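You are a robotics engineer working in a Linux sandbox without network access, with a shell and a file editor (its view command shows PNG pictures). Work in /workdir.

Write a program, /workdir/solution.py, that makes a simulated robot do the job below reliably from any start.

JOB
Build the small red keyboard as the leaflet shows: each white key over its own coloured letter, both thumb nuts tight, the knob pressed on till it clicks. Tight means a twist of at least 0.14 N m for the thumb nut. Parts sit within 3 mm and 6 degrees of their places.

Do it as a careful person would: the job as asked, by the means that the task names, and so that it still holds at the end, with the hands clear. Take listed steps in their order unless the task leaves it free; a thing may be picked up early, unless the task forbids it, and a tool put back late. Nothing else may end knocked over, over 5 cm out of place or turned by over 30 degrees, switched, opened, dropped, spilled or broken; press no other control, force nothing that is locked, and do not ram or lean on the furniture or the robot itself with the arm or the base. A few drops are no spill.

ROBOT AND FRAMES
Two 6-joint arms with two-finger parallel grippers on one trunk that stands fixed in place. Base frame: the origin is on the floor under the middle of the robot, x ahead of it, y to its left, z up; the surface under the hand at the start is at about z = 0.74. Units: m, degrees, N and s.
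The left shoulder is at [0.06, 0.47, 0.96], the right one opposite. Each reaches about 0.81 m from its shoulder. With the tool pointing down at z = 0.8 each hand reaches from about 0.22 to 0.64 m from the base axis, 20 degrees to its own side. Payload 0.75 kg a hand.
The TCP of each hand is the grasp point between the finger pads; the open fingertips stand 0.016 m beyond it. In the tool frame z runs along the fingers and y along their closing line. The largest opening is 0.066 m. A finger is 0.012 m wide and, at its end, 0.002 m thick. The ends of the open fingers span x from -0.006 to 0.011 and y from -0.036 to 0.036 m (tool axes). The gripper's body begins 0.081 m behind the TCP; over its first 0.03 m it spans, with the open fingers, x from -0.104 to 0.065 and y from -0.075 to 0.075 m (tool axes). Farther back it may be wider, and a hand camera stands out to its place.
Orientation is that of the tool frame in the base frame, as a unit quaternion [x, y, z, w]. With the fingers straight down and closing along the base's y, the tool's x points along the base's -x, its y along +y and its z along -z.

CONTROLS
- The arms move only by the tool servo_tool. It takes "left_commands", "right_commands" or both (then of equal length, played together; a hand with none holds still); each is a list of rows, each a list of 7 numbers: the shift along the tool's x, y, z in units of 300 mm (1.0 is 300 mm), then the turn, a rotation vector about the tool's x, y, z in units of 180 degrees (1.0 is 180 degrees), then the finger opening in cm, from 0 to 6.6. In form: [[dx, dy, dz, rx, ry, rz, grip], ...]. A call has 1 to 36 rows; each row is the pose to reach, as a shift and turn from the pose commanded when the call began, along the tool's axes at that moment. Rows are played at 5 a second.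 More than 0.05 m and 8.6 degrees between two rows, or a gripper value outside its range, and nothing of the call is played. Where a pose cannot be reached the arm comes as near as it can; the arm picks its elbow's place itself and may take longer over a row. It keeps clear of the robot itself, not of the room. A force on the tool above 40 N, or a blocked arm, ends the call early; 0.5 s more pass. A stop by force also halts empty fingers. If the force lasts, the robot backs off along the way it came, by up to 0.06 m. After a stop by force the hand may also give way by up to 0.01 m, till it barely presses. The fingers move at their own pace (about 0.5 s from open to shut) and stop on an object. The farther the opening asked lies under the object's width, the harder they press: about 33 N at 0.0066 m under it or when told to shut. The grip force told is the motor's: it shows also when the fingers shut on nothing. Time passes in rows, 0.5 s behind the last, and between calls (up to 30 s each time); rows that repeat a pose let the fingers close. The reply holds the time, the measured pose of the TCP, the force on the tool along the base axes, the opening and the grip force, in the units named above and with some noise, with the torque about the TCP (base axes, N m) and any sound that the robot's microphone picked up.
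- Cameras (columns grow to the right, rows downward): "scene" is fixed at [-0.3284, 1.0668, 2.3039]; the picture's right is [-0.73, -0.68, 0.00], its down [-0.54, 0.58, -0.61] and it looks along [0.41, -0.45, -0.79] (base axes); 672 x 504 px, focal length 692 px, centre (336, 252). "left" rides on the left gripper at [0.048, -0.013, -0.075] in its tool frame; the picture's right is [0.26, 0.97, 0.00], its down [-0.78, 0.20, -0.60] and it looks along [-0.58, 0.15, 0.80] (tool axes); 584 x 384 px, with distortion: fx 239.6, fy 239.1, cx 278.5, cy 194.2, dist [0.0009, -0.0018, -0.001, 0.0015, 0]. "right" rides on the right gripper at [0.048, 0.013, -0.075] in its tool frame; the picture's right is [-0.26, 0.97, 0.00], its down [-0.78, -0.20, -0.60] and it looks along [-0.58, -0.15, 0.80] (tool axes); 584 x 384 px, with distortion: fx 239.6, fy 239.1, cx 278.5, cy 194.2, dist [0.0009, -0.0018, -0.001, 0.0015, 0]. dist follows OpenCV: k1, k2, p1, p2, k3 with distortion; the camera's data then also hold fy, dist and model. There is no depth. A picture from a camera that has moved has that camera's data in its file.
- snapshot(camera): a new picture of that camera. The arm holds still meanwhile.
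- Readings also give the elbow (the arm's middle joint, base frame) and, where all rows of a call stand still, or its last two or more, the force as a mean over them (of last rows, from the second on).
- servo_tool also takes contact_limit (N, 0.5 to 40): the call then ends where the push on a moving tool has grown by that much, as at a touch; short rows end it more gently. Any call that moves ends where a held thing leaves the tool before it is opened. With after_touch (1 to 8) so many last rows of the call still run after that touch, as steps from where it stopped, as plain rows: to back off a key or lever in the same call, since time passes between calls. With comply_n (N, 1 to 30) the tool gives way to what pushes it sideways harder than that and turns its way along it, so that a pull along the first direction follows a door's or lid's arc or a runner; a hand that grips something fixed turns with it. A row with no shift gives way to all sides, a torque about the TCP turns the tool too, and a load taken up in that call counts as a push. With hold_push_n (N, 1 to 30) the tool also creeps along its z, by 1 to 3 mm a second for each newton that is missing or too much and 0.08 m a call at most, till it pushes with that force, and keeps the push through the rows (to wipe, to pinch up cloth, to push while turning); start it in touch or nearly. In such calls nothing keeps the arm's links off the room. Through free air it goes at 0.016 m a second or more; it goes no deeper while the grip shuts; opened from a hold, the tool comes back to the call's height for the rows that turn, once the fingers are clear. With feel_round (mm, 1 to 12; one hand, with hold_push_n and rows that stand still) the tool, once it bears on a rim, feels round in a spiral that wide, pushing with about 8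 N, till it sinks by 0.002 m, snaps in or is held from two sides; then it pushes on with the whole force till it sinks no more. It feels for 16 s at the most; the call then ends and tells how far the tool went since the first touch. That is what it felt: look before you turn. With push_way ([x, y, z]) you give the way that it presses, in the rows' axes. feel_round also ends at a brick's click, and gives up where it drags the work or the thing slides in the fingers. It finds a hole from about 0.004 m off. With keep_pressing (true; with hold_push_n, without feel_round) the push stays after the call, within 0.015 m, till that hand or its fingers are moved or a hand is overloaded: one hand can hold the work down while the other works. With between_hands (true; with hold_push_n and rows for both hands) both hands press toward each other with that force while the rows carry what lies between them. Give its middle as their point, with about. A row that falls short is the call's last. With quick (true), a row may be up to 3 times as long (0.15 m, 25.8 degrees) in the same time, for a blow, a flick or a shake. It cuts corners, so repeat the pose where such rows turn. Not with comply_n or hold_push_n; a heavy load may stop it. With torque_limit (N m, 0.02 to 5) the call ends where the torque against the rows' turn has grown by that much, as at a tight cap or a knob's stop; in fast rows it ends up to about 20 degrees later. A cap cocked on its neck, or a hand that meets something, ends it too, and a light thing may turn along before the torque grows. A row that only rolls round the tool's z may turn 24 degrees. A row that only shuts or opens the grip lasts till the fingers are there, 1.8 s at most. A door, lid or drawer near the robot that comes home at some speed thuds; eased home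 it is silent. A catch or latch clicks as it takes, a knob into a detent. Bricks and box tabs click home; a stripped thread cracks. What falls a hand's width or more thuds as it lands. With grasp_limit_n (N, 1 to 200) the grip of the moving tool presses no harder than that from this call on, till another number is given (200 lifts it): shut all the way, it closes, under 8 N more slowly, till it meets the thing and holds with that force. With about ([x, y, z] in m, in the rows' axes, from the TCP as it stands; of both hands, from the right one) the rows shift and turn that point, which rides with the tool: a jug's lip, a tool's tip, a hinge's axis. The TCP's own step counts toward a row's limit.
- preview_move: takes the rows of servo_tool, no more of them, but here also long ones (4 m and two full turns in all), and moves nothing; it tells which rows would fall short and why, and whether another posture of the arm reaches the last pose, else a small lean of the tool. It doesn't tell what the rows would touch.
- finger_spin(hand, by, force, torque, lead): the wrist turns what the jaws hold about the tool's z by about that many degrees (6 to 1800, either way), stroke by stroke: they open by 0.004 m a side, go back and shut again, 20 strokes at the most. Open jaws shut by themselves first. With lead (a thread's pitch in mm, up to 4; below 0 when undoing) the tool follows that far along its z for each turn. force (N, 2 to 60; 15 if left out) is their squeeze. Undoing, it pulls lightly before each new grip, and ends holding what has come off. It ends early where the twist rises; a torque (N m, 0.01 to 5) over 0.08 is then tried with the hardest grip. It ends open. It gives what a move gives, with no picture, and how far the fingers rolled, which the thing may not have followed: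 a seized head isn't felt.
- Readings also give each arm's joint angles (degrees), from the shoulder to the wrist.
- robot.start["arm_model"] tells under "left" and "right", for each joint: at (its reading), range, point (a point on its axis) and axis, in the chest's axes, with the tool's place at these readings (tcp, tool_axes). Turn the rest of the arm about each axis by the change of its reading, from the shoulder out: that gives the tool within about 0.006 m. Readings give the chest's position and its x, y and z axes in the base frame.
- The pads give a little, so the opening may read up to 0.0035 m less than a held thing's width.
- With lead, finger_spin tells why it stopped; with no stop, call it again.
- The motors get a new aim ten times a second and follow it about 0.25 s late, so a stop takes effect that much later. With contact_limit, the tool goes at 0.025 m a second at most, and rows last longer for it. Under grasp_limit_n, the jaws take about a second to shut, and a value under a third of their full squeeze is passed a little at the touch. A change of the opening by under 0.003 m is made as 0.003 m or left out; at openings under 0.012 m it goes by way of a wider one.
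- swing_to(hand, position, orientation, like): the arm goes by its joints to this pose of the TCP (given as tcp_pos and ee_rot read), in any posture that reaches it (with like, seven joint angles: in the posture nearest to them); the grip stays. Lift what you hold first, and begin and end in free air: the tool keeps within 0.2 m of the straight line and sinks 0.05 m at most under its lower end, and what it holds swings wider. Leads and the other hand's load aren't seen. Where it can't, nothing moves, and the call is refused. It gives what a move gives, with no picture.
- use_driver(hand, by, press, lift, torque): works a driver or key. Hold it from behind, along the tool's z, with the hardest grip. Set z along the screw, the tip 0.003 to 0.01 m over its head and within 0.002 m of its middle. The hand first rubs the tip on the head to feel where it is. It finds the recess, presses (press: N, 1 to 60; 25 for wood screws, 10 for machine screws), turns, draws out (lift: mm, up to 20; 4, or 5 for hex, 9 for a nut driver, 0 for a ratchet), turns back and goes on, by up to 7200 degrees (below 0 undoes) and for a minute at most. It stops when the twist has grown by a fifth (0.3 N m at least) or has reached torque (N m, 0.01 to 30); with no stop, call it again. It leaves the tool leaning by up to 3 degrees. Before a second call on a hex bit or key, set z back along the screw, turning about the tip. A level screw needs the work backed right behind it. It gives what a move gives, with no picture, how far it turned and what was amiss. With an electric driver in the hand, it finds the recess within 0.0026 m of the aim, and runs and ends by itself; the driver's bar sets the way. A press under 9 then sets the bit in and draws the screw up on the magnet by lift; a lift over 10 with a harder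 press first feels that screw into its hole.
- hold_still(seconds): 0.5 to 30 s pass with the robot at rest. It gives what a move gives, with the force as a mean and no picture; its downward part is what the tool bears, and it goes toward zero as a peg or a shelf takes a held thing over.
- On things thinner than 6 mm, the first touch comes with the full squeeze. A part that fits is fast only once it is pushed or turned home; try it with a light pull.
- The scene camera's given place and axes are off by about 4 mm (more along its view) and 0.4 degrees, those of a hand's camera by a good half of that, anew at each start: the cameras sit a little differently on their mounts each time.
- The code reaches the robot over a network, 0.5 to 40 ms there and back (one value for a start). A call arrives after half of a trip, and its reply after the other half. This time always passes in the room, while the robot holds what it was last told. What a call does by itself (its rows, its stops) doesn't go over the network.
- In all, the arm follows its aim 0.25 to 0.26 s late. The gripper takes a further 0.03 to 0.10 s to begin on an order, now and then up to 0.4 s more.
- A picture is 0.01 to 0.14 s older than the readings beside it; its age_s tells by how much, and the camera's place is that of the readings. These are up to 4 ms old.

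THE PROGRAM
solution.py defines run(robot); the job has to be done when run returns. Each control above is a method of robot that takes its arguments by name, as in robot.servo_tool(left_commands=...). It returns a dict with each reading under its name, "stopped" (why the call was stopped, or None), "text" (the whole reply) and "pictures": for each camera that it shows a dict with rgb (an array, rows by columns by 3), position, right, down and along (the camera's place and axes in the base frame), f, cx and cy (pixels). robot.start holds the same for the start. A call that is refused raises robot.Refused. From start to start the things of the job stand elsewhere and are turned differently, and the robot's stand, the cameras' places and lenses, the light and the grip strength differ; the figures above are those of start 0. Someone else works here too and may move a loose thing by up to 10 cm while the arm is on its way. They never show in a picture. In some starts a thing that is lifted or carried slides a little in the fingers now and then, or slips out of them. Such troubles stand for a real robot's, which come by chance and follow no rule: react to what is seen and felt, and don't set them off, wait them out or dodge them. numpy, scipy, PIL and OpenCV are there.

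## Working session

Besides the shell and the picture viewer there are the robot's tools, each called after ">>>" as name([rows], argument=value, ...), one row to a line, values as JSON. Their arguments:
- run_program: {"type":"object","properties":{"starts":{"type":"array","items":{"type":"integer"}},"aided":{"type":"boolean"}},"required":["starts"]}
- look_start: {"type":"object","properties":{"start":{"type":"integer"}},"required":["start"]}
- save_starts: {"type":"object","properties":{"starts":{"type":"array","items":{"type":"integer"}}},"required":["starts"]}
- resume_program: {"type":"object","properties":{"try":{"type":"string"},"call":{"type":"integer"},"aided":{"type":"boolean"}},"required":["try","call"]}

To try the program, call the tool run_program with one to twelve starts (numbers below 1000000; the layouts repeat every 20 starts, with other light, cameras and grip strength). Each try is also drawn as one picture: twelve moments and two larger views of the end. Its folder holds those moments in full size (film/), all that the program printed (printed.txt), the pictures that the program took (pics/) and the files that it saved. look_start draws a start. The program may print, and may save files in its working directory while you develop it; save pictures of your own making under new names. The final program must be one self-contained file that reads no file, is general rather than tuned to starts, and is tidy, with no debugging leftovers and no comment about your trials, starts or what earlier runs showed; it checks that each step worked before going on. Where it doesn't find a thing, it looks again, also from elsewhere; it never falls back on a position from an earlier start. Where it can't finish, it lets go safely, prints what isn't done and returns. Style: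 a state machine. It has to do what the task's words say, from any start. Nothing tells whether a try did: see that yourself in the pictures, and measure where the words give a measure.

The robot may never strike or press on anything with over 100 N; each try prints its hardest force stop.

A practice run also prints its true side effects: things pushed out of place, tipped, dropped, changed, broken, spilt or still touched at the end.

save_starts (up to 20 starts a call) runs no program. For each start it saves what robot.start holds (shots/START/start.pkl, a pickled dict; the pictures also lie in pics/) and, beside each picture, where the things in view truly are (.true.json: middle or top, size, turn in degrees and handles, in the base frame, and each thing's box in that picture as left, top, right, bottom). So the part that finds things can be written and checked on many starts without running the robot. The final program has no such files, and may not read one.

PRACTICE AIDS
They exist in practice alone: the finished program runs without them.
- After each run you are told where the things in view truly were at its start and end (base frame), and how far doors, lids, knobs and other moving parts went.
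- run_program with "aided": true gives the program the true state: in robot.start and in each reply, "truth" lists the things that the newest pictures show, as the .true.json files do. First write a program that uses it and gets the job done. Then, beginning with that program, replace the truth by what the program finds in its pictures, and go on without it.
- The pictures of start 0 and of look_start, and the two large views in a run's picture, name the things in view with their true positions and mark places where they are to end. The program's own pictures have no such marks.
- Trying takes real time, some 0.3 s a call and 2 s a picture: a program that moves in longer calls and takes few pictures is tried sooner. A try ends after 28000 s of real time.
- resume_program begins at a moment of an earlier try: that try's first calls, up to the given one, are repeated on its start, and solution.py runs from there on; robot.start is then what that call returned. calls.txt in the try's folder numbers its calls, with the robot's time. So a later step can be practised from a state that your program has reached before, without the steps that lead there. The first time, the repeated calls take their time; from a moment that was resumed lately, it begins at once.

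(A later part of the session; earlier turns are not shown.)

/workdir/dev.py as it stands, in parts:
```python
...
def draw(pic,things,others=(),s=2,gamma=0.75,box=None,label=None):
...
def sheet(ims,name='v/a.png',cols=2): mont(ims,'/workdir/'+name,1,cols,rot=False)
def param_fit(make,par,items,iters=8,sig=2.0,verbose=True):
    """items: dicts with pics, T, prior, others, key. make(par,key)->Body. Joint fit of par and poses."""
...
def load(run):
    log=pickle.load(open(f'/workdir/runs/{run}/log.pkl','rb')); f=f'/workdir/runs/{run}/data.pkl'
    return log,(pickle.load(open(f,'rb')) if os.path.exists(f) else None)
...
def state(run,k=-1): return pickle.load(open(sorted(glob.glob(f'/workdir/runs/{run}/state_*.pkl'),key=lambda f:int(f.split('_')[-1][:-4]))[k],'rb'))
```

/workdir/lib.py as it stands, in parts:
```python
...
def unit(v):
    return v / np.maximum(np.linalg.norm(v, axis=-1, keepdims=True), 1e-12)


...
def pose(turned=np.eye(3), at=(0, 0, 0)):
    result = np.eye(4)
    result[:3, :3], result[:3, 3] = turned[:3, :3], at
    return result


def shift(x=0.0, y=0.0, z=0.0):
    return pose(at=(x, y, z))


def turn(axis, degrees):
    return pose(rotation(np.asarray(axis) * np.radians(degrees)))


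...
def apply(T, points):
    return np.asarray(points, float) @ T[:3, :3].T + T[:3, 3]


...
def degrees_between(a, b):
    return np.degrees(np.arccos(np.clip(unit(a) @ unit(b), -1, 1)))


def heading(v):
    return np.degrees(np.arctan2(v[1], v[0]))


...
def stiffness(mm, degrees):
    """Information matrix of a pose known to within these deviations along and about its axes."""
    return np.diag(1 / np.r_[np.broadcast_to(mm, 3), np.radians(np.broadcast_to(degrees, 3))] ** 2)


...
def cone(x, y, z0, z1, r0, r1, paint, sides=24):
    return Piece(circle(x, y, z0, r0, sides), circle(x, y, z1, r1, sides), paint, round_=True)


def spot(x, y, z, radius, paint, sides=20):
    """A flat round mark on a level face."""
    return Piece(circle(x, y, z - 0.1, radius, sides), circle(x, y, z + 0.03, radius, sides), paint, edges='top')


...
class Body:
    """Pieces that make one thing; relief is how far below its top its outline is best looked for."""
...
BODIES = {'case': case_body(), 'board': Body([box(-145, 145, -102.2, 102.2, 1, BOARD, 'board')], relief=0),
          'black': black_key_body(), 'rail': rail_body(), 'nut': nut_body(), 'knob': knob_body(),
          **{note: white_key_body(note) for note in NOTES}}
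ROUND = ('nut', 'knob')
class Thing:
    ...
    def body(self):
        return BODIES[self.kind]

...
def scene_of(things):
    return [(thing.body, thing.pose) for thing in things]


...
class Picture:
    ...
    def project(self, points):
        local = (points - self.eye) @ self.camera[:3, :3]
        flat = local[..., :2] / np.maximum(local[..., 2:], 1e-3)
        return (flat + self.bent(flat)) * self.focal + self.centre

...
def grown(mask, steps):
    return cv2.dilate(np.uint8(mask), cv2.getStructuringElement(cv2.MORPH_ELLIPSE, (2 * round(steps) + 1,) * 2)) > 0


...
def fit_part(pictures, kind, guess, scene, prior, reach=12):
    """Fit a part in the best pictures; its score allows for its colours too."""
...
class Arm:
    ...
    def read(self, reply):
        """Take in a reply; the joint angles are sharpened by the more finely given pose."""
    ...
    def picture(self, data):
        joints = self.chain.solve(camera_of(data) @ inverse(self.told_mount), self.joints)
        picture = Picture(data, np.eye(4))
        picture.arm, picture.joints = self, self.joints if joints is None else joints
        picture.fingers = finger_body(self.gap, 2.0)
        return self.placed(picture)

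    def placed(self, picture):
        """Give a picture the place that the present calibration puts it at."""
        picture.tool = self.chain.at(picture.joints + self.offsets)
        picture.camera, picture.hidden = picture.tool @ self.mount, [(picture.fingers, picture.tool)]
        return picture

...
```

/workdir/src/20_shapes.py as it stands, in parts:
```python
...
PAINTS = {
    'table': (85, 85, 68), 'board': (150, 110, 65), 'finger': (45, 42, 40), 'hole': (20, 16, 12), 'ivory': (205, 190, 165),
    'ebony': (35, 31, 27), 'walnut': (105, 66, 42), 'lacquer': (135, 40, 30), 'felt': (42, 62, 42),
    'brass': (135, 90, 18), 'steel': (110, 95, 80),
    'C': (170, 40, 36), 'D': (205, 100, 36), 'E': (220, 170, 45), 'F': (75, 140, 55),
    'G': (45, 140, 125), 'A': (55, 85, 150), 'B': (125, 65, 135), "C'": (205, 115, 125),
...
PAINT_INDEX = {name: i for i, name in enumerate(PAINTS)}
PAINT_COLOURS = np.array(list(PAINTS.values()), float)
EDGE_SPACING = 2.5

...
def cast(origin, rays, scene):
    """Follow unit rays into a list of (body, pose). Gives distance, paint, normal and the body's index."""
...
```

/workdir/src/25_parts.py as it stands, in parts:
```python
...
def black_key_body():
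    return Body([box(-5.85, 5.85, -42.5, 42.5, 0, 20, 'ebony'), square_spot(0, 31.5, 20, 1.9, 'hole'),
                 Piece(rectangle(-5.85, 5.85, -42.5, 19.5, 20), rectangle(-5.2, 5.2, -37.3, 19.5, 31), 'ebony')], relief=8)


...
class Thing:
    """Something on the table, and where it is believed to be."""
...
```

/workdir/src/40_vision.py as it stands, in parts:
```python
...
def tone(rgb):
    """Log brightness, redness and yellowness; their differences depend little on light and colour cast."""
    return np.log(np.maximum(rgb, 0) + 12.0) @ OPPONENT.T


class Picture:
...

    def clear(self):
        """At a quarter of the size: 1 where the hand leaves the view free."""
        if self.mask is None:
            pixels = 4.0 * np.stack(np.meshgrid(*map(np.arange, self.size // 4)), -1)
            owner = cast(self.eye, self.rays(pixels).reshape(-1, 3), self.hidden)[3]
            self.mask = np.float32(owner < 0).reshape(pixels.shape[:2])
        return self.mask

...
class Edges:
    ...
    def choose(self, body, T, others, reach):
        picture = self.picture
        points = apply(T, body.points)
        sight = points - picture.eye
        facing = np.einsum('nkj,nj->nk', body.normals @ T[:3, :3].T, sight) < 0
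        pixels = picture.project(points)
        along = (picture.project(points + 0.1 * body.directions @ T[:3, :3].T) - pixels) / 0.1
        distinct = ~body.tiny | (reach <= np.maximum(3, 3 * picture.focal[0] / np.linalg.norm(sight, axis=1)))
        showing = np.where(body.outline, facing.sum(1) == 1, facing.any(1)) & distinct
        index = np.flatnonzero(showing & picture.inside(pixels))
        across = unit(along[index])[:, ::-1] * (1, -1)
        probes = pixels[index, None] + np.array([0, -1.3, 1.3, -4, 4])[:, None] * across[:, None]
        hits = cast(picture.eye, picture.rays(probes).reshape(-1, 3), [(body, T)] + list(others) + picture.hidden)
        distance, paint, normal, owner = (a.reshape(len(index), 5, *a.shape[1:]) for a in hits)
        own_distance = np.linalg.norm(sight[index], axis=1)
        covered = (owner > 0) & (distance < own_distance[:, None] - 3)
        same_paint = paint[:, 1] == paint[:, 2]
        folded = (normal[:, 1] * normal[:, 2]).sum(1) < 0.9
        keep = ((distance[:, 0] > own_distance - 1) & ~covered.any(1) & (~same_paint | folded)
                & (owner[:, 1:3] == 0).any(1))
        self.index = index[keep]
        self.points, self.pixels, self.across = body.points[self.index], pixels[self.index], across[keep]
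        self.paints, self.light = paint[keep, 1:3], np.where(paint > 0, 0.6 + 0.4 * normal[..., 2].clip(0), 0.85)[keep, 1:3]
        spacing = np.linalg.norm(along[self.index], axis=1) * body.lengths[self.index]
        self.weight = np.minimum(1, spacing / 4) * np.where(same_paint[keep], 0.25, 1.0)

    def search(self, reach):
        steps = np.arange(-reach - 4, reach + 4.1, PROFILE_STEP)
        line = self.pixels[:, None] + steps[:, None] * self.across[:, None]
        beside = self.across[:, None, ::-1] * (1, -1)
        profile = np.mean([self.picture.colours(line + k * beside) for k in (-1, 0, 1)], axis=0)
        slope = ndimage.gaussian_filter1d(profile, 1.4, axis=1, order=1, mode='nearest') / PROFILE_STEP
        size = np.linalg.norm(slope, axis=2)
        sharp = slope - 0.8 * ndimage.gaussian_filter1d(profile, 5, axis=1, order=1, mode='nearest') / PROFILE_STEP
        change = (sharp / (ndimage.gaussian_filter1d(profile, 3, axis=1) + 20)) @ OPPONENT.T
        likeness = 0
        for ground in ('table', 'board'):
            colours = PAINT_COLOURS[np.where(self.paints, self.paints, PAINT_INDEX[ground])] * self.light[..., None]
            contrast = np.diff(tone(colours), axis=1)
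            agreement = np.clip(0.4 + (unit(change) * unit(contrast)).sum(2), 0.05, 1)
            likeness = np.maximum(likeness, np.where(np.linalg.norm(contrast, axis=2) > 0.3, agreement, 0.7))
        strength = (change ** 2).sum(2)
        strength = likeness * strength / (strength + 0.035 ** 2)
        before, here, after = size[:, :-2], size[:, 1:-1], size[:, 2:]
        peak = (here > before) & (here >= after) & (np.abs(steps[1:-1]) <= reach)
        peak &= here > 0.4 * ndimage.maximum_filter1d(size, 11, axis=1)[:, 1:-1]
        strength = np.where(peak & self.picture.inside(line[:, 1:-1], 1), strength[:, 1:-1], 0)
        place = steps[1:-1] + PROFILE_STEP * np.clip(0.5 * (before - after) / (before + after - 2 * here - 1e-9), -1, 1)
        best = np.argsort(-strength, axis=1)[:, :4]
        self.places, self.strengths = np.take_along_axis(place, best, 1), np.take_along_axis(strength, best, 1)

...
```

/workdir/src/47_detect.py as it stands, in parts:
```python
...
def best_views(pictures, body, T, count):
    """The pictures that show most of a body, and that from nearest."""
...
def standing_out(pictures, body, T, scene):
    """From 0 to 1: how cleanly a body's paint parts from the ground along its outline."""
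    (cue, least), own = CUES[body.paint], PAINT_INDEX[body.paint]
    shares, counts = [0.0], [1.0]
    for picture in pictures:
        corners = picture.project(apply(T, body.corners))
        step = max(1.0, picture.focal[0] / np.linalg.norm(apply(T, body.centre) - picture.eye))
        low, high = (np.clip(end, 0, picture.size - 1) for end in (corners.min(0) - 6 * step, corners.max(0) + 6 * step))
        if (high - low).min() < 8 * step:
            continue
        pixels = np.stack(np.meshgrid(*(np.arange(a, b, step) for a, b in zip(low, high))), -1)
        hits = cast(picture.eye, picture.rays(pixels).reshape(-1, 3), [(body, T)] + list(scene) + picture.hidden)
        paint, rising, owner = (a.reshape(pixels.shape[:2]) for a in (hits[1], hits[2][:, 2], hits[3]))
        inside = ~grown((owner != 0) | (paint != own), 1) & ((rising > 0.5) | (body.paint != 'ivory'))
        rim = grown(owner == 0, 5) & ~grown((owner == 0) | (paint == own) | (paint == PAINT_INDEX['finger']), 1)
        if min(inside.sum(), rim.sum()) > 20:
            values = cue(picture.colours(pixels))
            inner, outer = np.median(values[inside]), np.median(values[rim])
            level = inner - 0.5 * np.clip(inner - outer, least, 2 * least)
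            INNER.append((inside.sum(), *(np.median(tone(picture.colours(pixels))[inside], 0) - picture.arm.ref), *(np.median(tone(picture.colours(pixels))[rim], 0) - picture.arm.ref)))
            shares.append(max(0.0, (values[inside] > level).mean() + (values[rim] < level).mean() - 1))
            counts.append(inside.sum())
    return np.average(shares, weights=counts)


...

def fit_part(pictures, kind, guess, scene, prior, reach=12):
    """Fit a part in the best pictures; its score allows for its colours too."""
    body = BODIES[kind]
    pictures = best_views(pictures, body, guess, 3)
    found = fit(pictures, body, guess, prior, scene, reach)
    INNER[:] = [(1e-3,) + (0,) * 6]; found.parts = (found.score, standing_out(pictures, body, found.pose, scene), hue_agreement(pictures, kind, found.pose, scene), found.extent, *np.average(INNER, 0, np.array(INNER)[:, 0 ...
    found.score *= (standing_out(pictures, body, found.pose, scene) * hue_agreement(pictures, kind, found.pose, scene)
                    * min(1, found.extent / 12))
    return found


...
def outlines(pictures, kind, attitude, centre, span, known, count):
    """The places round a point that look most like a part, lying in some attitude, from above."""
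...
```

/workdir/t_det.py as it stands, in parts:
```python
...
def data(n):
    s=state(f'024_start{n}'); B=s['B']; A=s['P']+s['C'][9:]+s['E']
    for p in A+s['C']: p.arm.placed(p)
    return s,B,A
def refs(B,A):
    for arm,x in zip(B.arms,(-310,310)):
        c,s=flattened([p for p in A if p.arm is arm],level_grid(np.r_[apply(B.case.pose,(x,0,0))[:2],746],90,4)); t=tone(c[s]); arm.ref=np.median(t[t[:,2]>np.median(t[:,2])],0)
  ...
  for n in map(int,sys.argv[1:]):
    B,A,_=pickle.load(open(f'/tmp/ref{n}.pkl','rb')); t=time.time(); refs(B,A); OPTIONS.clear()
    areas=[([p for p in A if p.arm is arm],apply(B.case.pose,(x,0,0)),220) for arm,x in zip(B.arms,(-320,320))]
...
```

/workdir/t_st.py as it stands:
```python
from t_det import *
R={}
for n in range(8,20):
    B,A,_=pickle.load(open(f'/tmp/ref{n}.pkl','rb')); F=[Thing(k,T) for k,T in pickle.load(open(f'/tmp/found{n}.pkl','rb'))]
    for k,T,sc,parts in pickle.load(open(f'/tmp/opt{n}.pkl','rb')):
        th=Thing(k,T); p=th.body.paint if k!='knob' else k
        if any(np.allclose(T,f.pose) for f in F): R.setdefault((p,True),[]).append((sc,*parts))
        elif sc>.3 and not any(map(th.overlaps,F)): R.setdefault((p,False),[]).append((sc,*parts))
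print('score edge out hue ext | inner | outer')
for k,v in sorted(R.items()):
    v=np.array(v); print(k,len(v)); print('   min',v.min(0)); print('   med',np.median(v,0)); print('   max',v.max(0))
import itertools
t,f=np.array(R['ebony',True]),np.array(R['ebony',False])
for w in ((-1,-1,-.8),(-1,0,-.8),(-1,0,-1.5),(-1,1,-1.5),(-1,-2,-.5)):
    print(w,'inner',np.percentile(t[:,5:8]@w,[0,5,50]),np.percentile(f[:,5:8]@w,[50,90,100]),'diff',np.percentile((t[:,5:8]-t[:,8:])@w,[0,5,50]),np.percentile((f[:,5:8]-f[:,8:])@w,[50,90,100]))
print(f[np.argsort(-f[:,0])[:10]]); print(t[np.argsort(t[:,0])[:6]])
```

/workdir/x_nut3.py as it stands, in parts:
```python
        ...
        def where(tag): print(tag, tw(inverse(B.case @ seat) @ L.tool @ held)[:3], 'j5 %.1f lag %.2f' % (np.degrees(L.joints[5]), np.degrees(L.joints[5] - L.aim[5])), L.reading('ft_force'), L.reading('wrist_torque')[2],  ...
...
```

View /workdir/v/a.png

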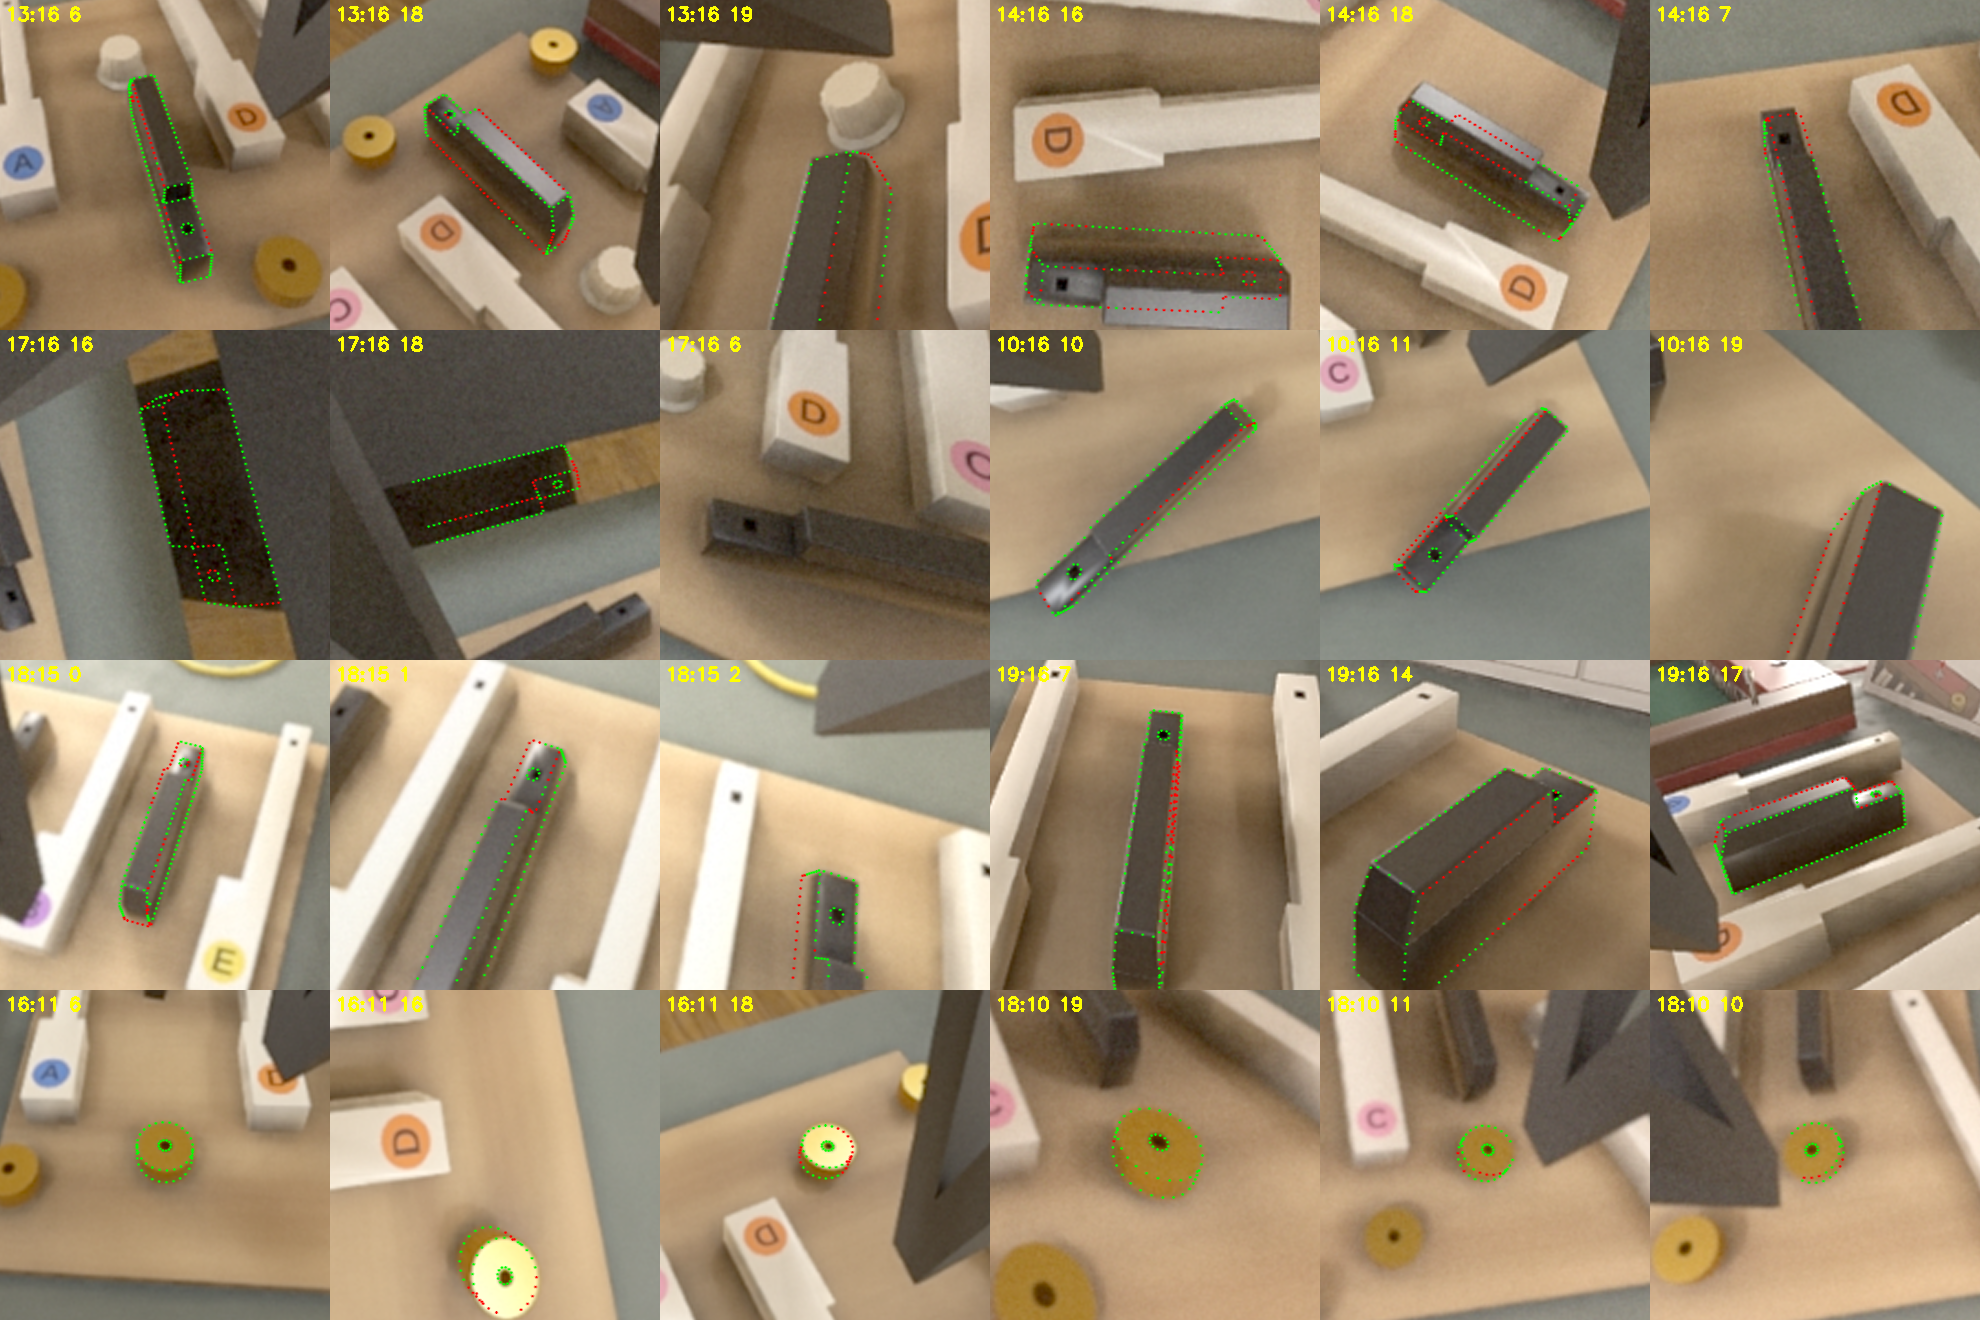

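```bash
cd /workdir; python - <<'E'
s=open('src/40_vision.py').read()
s=s.replace('''        hits = cast(picture.eye, picture.rays(probes).reshape(-1, 3), [(body, T)] + list(others) + picture.hidden)
        distance, paint, normal, owner = (a.reshape(len(index), 5, *a.shape[1:]) for a in hits)
''','''        distance, paint, normal, owner = picture.drawn(probes, [(body, T)] + list(others))
''')
s=s.replace('''    def clear(self):''','''    def drawn(self, pixels, scene):
        """What a two-dimensional array of pixels should show; glossy black mirrors the ground at a slant."""
        rays = self.rays(pixels).reshape(-1, 3)
        distance, paint, normal, owner = cast(self.eye, rays, list(scene) + self.hidden)
        slanting = (paint == PAINT_INDEX['ebony']) & (normal[:, 2] < 0.5) & ((normal * rays).sum(1) > -0.5)
        paint = np.where(slanting, PAINT_INDEX['sheen'], paint)
        return [a.reshape(pixels.shape[:2] + a.shape[1:]) for a in (distance, paint, normal, owner)]

    def clear(self):''')
s=s.replace('''            owner = cast(self.eye, self.rays(pixels).reshape(-1, 3), self.hidden)[3]
            self.mask = np.float32(owner < 0).reshape(pixels.shape[:2])
''','''            self.mask = np.float32(self.drawn(pixels, [])[3] < 0)
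''')
s=s.replace('''        self.paints, self.light = paint[keep, 1:3], np.where(paint > 0, 0.6 + 0.4 * normal[..., 2].clip(0), 0.85)[keep, 1:3]
''','''        self.paints, self.rising = paint[keep, 1:3], normal[keep, 1:3, 2:].clip(0)
''')
a=s.index("        for ground in ('table', 'board'):"); b=s.index("        strength = (change ** 2)")
s=s[:a]+'''        bare = self.paints[..., None] == 0
        for ground, glare in product(('table', 'board'), (0, 1)):
            colours = PAINT_COLOURS[self.paints] * (0.6 + 0.4 * self.rising) + glare * GLOSS[self.paints, None] * self.rising
            contrast = np.diff(tone(np.where(bare, 0.85 * np.array(PAINTS[ground]), colours)), axis=1)
            agreement = np.clip(0.4 + (unit(change) * unit(contrast)).sum(2), 0.05, 1)
            agreement = np.where(np.linalg.norm(contrast, axis=2) > 0.3, agreement, 0.7)
            likeness = np.maximum(likeness, agreement * (1 - 0.4 * glare))
'''+s[b:]
open('src/40_vision.py','w').write(s)
s=open('src/20_shapes.py').read()
s=s.replace("'ebony': (35, 31, 27),","'ebony': (38, 33, 29), 'sheen': (110, 82, 55),")
s=s.replace("EDGE_SPACING = 2.5","GLOSS = np.array([80.0 * (name in ('ebony', 'brass')) for name in PAINTS])\nEDGE_SPACING = 2.5")
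open('src/20_shapes.py','w').write(s)
s=open('src/47_detect.py').read()
s=s.replace('''        hits = cast(picture.eye, picture.rays(pixels).reshape(-1, 3), [(body, T)] + list(scene) + picture.hidden)
        paint, rising, owner = (a.reshape(pixels.shape[:2]) for a in (hits[1], hits[2][:, 2], hits[3]))
        inside = ~grown((owner != 0) | (paint != own), 1) & ((rising > 0.5) | (body.paint != 'ivory'))
''','''        _, paint, normal, owner = picture.drawn(pixels, [(body, T)] + list(scene))
        inside = ~grown((owner != 0) | (paint != own), 1) & ((normal[..., 2] > 0.5) | (body.paint != 'ivory'))
''')
s=s.replace("    return np.average(shares, weights=counts)","    return np.average(shares, weights=counts * np.add(shares, 0.1))")
open('src/47_detect.py','w').write(s)
E
export OMP_NUM_THREADS=1 OPENBLAS_NUM_THREADS=1; (python t_det.py 8 9 10 11 12 13 > /tmp/a.txt 2>&1 & sleep 1; python t_det.py 14 15 16 17 18 19 > /tmp/b.txt 2>&1; wait); cat /tmp/a.txt /tmp/b.txt | sed -E "s/[A-G]'? [0-9]+\/[0-9]+\|//g" | tail -40; python t_st.py | grep -A3 "ebony', False"
```

```text
55s 8 17 C' 78/42 t14|kn 73/0|ra 73/0|nu 83/0|nu 73/0|bl 76/56|bl 68/7 YAW82 t14|bl 67/53|bl 67/57|bl 66/46|F 67/23 E5 YAW175 t89
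44s 9 16 F 78/32 t7|G 76/52 E5|kn 69/0|ra 78/0|nu 70/0|bl 72/56 E4|bl 64/49|bl 63/53|bl 62/42|bl 62/39
46s 10 17 kn 63/0|ra 78/0|nu 69/0|nu 67/0|bl 72/59|bl 66/54|bl 65/47|bl 61/53|bl 56/43
48s 11 17 F 84/28 t5|kn 70/0|ra 78/0|nu 75/0|nu 73/0|bl 75/62|bl 68/46|bl 65/43|bl 60/51|bl 56/52
48s 12 17 kn 70/17|ra 77/0|nu 72/0|nu 60/0|bl 68/45|bl 68/56|bl 66/56|bl 65/43|bl 57/41
45s 13 17 F 80/30 E4|kn 56/0|ra 77/0|nu 73/0|nu 58/0|bl 74/49|bl 73/56|bl 67/51|bl 60/50|bl 59/41
49s 14 17 kn 74/0|ra 76/0|nu 78/0|nu 70/0|bl 73/58|bl 72/51|bl 63/47|bl 55/45|bl 50/44 E6 YAW-179 t7
45s 15 17 D 82/54 t5|kn 75/0|ra 78/0|nu 81/0|nu 67/0|bl 72/50|bl 71/56|bl 71/59|bl 66/41|bl 63/53
51s 16 17 F 82/37 E4 t8|G 70/47 E4 t6|kn 69/0|ra 73/0 E4|nu 71/0|nu 55/0|bl 70/37|bl 67/49|bl 65/50 E4|bl 61/48 E5|bl 59/37
75s 17 17 F 79/29 E5|G 70/45 E4|kn 64/0|ra 74/16|nu 80/24|nu 77/0 E5|bl 69/50|bl 63/49|bl 62/54|bl 61/47|bl 57/55 YAW-127 t90
48s 18 17 kn 66/0 t14|ra 63/0|nu 76/0|nu 67/0|bl 70/47 t5|bl 64/51|bl 63/46|bl 62/56|bl 47/38
52s 19 17 kn 68/0|ra 78/0|nu 78/0|nu 74/0|bl 67/56|bl 67/50|bl 65/43 t9|bl 60/44|bl 58/43
('ebony', False) 56
   min [ 0.3   0.44  0.53  1.   37.36 -1.55 -0.37 -0.33 -0.7  -0.18 -0.31]
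   med [  0.35   0.57   0.63   1.   201.83  -0.55  -0.12  -0.23  -0.18  -0.11  -0.23]
   max [  0.58   0.69   0.87   1.   410.3   -0.09   0.13   0.32   0.6    0.06  -0.  ]
```

```bash
cd /workdir; sed -i "s/'ebony')\], relief=8)/'ebony')], relief=3)/" src/25_parts.py; sed -i 's/reach=12):/reach=16):/' src/47_detect.py; export OMP_NUM_THREADS=1 OPENBLAS_NUM_THREADS=1; (python t_det.py 14 18 > /tmp/a.txt 2>&1 & sleep 1; python t_det.py 17 > /tmp/b.txt 2>&1; wait); cat /tmp/a.txt /tmp/b.txt | sed -E "s/[A-G]'? [0-9]+\/[0-9]+\|//g"
cat > t_v4.py <<'E'
from t_det import *
ims=[]
for n,pt in ((9,(372,168,751)),(12,(294,-26,750))):
    B,A,_=pickle.load(open(f'/tmp/ref{n}.pkl','rb')); s=state(f'024_start{n}'); A=A+[p.arm.placed(p) for p in s['C'][:9]]
    th=Thing('nut',shift(*pt)@shift(z=-6))
    if n==9:
        r=outlines([p for p in A if p.arm is B.right],'nut',turn(Y,90),np.array(pt,float),60,[B.case],3); print([x.middle for x in r]); th=min(r,key=lambda x:np.linalg.norm(x.middle-pt))
    for p in best_views(A,th.body,th.pose,6):
        c=p.size-p.project(th.middle); c=np.clip(c,35,p.size-35)
        ims.append(draw(p,[],[],s=4.7,gamma=.7,box=(*(c-35),*(c+35)),label=A.index(p)))
sheet(ims,cols=6)
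E
python t_v4.py
```

```text
41s 14 17 kn 74/0|ra 76/0|nu 78/0|nu 70/0|bl 73/58|bl 72/51|bl 63/44|bl 55/38|bl 51/44 E6 YAW-179 t6
38s 18 17 kn 66/0 t14|ra 63/0|nu 76/0|nu 67/0|bl 70/47 t5|bl 64/53|bl 63/46|bl 63/56|bl 59/39 t7
43s 17 17 F 79/29 E5|G 70/45 E4|kn 64/0|ra 74/0|nu 80/0|nu 77/0 E5|bl 69/50|bl 63/49|bl 62/54|bl 61/47|bl 46/42 YAW38 t9
[array([368. , 176. , 757.3]), array([400. , 114. , 757.3]), array([432. , 190. , 757.3])]
```

View /workdir/v/a.png

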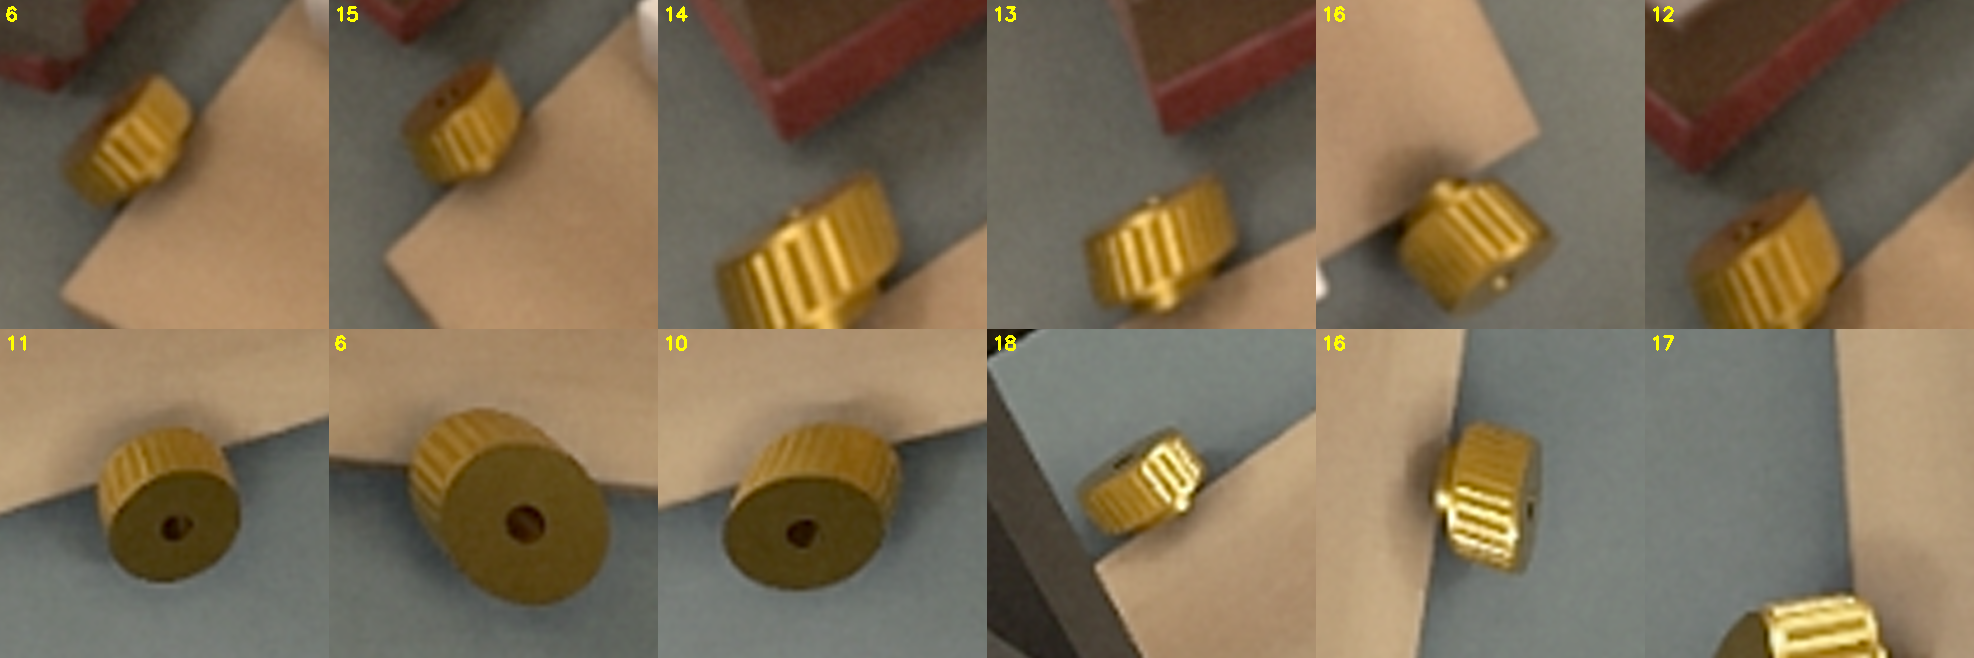

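```bash
cd /workdir; cat > t_nd.py <<'E'
from t_det import *
def mk(p,key):
    if key=='nut': return Body([cone(0,0,0,p['ch'],p['cr'],p['cr'],'brass',12),cone(0,0,p['ch'],p['h'],p['r'],p['r'],'brass'),spot(0,0,p['h'],p['hr'],'hole',12)])
    return Body([cone(0,0,0,p['s'],p['sr'],p['sr'],'ivory'),cone(0,0,p['s'],p['kh'],p['r0'],p['r1'],'ivory')])
items=[]; kn=[]; ims=[]
for n in range(8,20):
    B,A,_=pickle.load(open(f'/tmp/ref{n}.pkl','rb')); refs(B,A); F=[Thing(k,T) for k,T in pickle.load(open(f'/tmp/found{n}.pkl','rb'))]; P=[p for p in A if p.arm is B.right]
    if n in (9,12):
        pt=np.array((368,176,751) if n==9 else (294,-26,750),float); sc=scene_of([t for t in F+[B.case] if np.linalg.norm(t.middle-pt)>20]); 
        fs=[fit_part(P,'nut',shift(*pt)@turn(Z,a)@turn(Y,b)@shift(z=-6.5),sc,stiffness(5,15)) for a in range(0,360,45) for b in (30,60,90,120)]
        fs.sort(key=lambda f:-f.score); print([(round(f.score,2),int(degrees_between(f.pose[:3,2],Z)),int(heading(f.pose[:3,2]))) for f in fs[:8]])
        for p in best_views(P,BODIES['nut'],fs[0].pose,5): items.append(dict(pics=[p],T=fs[0].pose,prior=stiffness(1.5,3),others=sc,key='nut'))
    for th in F:
        if th.kind in ROUND and n not in (9,12): (items if th.kind=='nut' else kn).append(dict(pics=best_views(P,th.body,th.pose,4),T=th.pose,prior=stiffness([2,2,.7],.7 if th.pose[2,2]>.999 else 4),others=scene_of([t for t in F if t is not th]),key=th.kind))
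p=param_fit(mk,dict(ch=4,cr=6,h=13,r=11.2,hr=2.5),items)
for it in items[:10]+kn[:2]:
    pic=it['pics'][0]; c=pic.size-pic.project(apply(it['T'],(0,0,8))); c=np.clip(c,35,pic.size-35); ims.append(draw(pic,[(mk(p,'nut') if it['key']=='nut' else BODIES['knob'],it['T'])],[],s=4.7,box=(*(c-35),*(c+35))))
print([round(it['T'][2,3],1) for it in items[10:]])
p=param_fit(mk,dict(s=1.2,sr=12.7,kh=20,r0=10.3,r1=9.2),kn); print([round(it['T'][2,3],1) for it in kn])
sheet(ims,cols=6)
E
python t_nd.py | sed 's/np.float64//g'
```

```text
[((0.46), 59, 91), ((0.43), 28, 133), ((0.42), 18, 36), ((0.42), 60, -97), ((0.42), 41, -114), ((0.41), 99, 66), ((0.41), 114, -40), ((0.41), 116, 15)]
[((0.81), 41, -179), ((0.8), 41, 179), ((0.8), 41, -179), ((0.79), 40, 178), ((0.79), 40, 179), ((0.73), 138, 0), ((0.67), 37, 168), ((0.66), 157, -122)]
ch=3.10(0.14) cr=4.69(0.26) h=12.91(0.13) r=11.50(0.01) hr=2.43(0.03)
scores [0.85 0.75 0.67 0.69 0.64 0.63 0.73 0.73 0.7  0.78 0.77 0.85 0.85 0.84 0.74 0.74 0.79 0.69 0.8  0.75 0.82 0.73 0.77 0.75 0.85 0.81 0.77 0.78 0.81 0.83]
[(746.4), (746.7), (747.3), (746.8), (746.7), (747.1), (745.6), (745.7), (745.8), (739.9), (745.7), (745.7), (747.1), (748.6), (748.1), (748.4), (746.4), (746.8), (746.2), (746.7)]
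s=0.25(0.09) sr=12.98(0.02) kh=17.48(0.10) r0=10.31(0.07) r1=9.49(0.03)
scores [0.77 0.8  0.77 0.79 0.81 0.81 0.76 0.79 0.75 0.81]
[(747.1), (748.3), (748.4), (746.7), (747.6), (747.6), (749.0), (750.1), (745.8), (748.7)]
```

View /workdir/v/a.png

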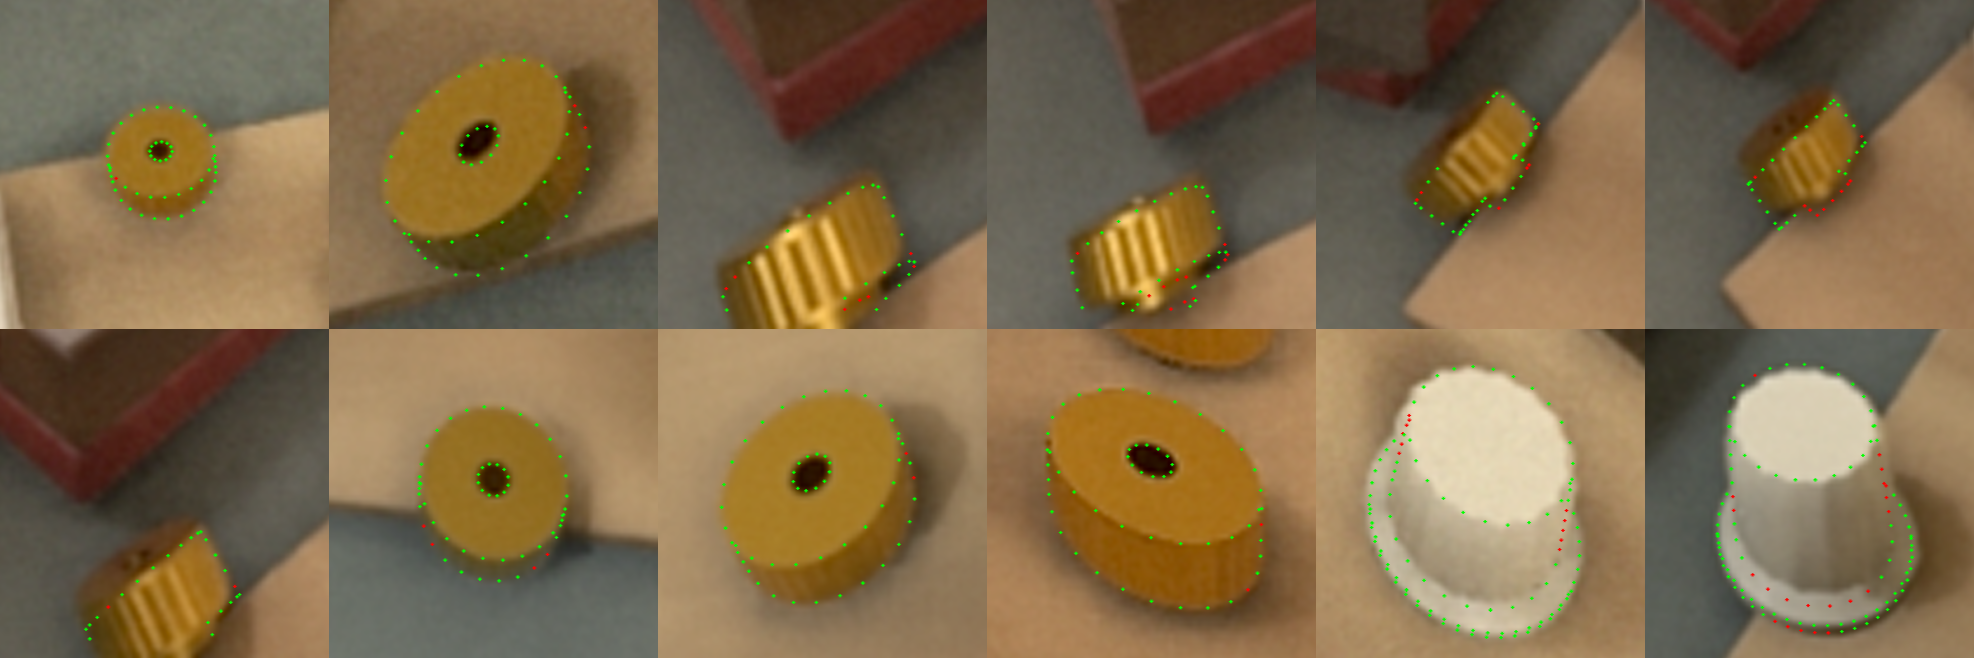

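```bash
cd /workdir; cat x_nut3.py | cut -c1-240; grep -n -i "rail" x_nut1.py | cut -c1-260 | head
```

```text
def main(robot):
    B = restore(robot, '015_start10/state_63.pkl')['B']; B.robot = robot; L, R = B.arms; L.read(robot.start)
    try:
        th, seat, top, depth = B.things[2], shift(-108, PIN_ROW, DECK + 14), 59, 4
        RAIL = shift(0, PIN_ROW, DECK); BUILT = Body(CASE.pieces + [p.moved(RAIL) for p in BODIES['rail'].pieces[:1]])
        body = th.body; g = shift(0, 0, depth + 16) @ DOWN; T = pose(at=th.pose[:3, 3]) @ turn(Z, -60)
        L.opening = 40; B.travel(L, shift(z=35) @ T @ g); L.settle(shift(z=14) @ T @ g, [TIP], .8); L.move(T @ g, pace=4, learn=0); L.grip(0); held = inverse(L.tool) @ T; held[1, 3] = 0
        B.rise(L)
        goal = lambda h, yaw=90 + 115: B.case @ shift(*seat[:2, 3], h) @ turn(Z, yaw) @ inverse(held)
        def where(tag): print(tag, tw(inverse(B.case @ seat) @ L.tool @ held)[:3], 'j5 %.1f lag %.2f' % (np.degrees(L.joints[5]), np.degrees(L.joints[5] - L.aim[5])), L.reading('ft_force'), L.reading('wrist_torque')[2], L.reading('grip_forc
        def recase(p, others):
            f = fit([p], BUILT, B.case, stiffness([3, 3, .3], [.05, .05, 1.5]), others, 8); print('      case', tw(inverse(B.case) @ f.pose), '%.2f %d' % (f.score, f.extent), end=' '); B.case = shift(*f.pose[:2, 3], 740) @ turn(Z, heading(f
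        B.travel(L, goal(top + 25)); p = snap(robot, L, 'held', kind=th.kind)
        f = fit([p], body, p.tool @ held, stiffness([2, 2, .05], 1), [], 8); print(tw(inverse(held) @ inverse(p.tool) @ f.pose)); held = inverse(p.tool) @ f.pose; recase(p, [(body, f.pose)])
        guides = apply(held, [(0, 0, 0)]); L.settle(goal(top + 3), guides, .4)
        L.move(goal(top - 4.5), pace=1, learn=0); where('on')
        held = pose(held, (0, 0, held[2, 3])); guides = apply(held, [(0, 0, 0)])
        def see(tag, z):
            p = snap(robot, L, tag); recase(p, [(body, B.case @ seat @ shift(z=z))]); f = fit([p], body, B.case @ seat @ shift(z=z), stiffness([.1, .1, 4], [.3, .3, .1]), [(BUILT, B.case)], 6); print('nut z %.1f' % tw(inverse(B.case @ seat)
        for k in range(10):
            L.grip(0, grasp_limit_n=12)
            ok = L.roll(300, 8, torque_limit=0.08); where('turned')
            L.relax(); L.grip(33); L.roll(np.degrees(L.joints[5]) - 125, 23); where('back'); z = max(0, 5.5 - .8 * k); see('back', z)
            L.settle(goal(DECK + 14 + max(z - 2, 1)), guides, .6); L.relax(); where('set')
            if not ok: break
        save(robot, arms=B.arms, B=B, held=held, seat=seat)
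        for k in range(2):
            L.grip(0, grasp_limit_n=200); where('gripped')
            for i in range(12):
                ok = L.roll(10, 1, torque_limit=0.2); where('   tight')
                if not ok: break
            L.relax(); L.grip(33); where('open'); L.roll(np.degrees(L.joints[5]) - 125, 23); see('tight', 0); L.settle(goal(DECK + 15), guides, .6); L.relax()
    finally: dump()
5:    t = [t for t in tr if 'rail' in t['name']][0]; T = G @ shift(t['centre'][0] * 1000, t['centre'][1] * 1000, 746) @ turn(Z, (t['yaw'] + 180) % 180 - 180)
7:        kind = 'rail'; body = BODIES[kind]; g, width, seat, holes, touch, rel = grasp_at((-23, 0, 5), 180), 22, shift(0, PIN_ROW, DECK), [(-108, 0, 0), (108, 0, 0)], 23.5, 1
20:        B.things.append(Thing('rail', case @ seat))
```

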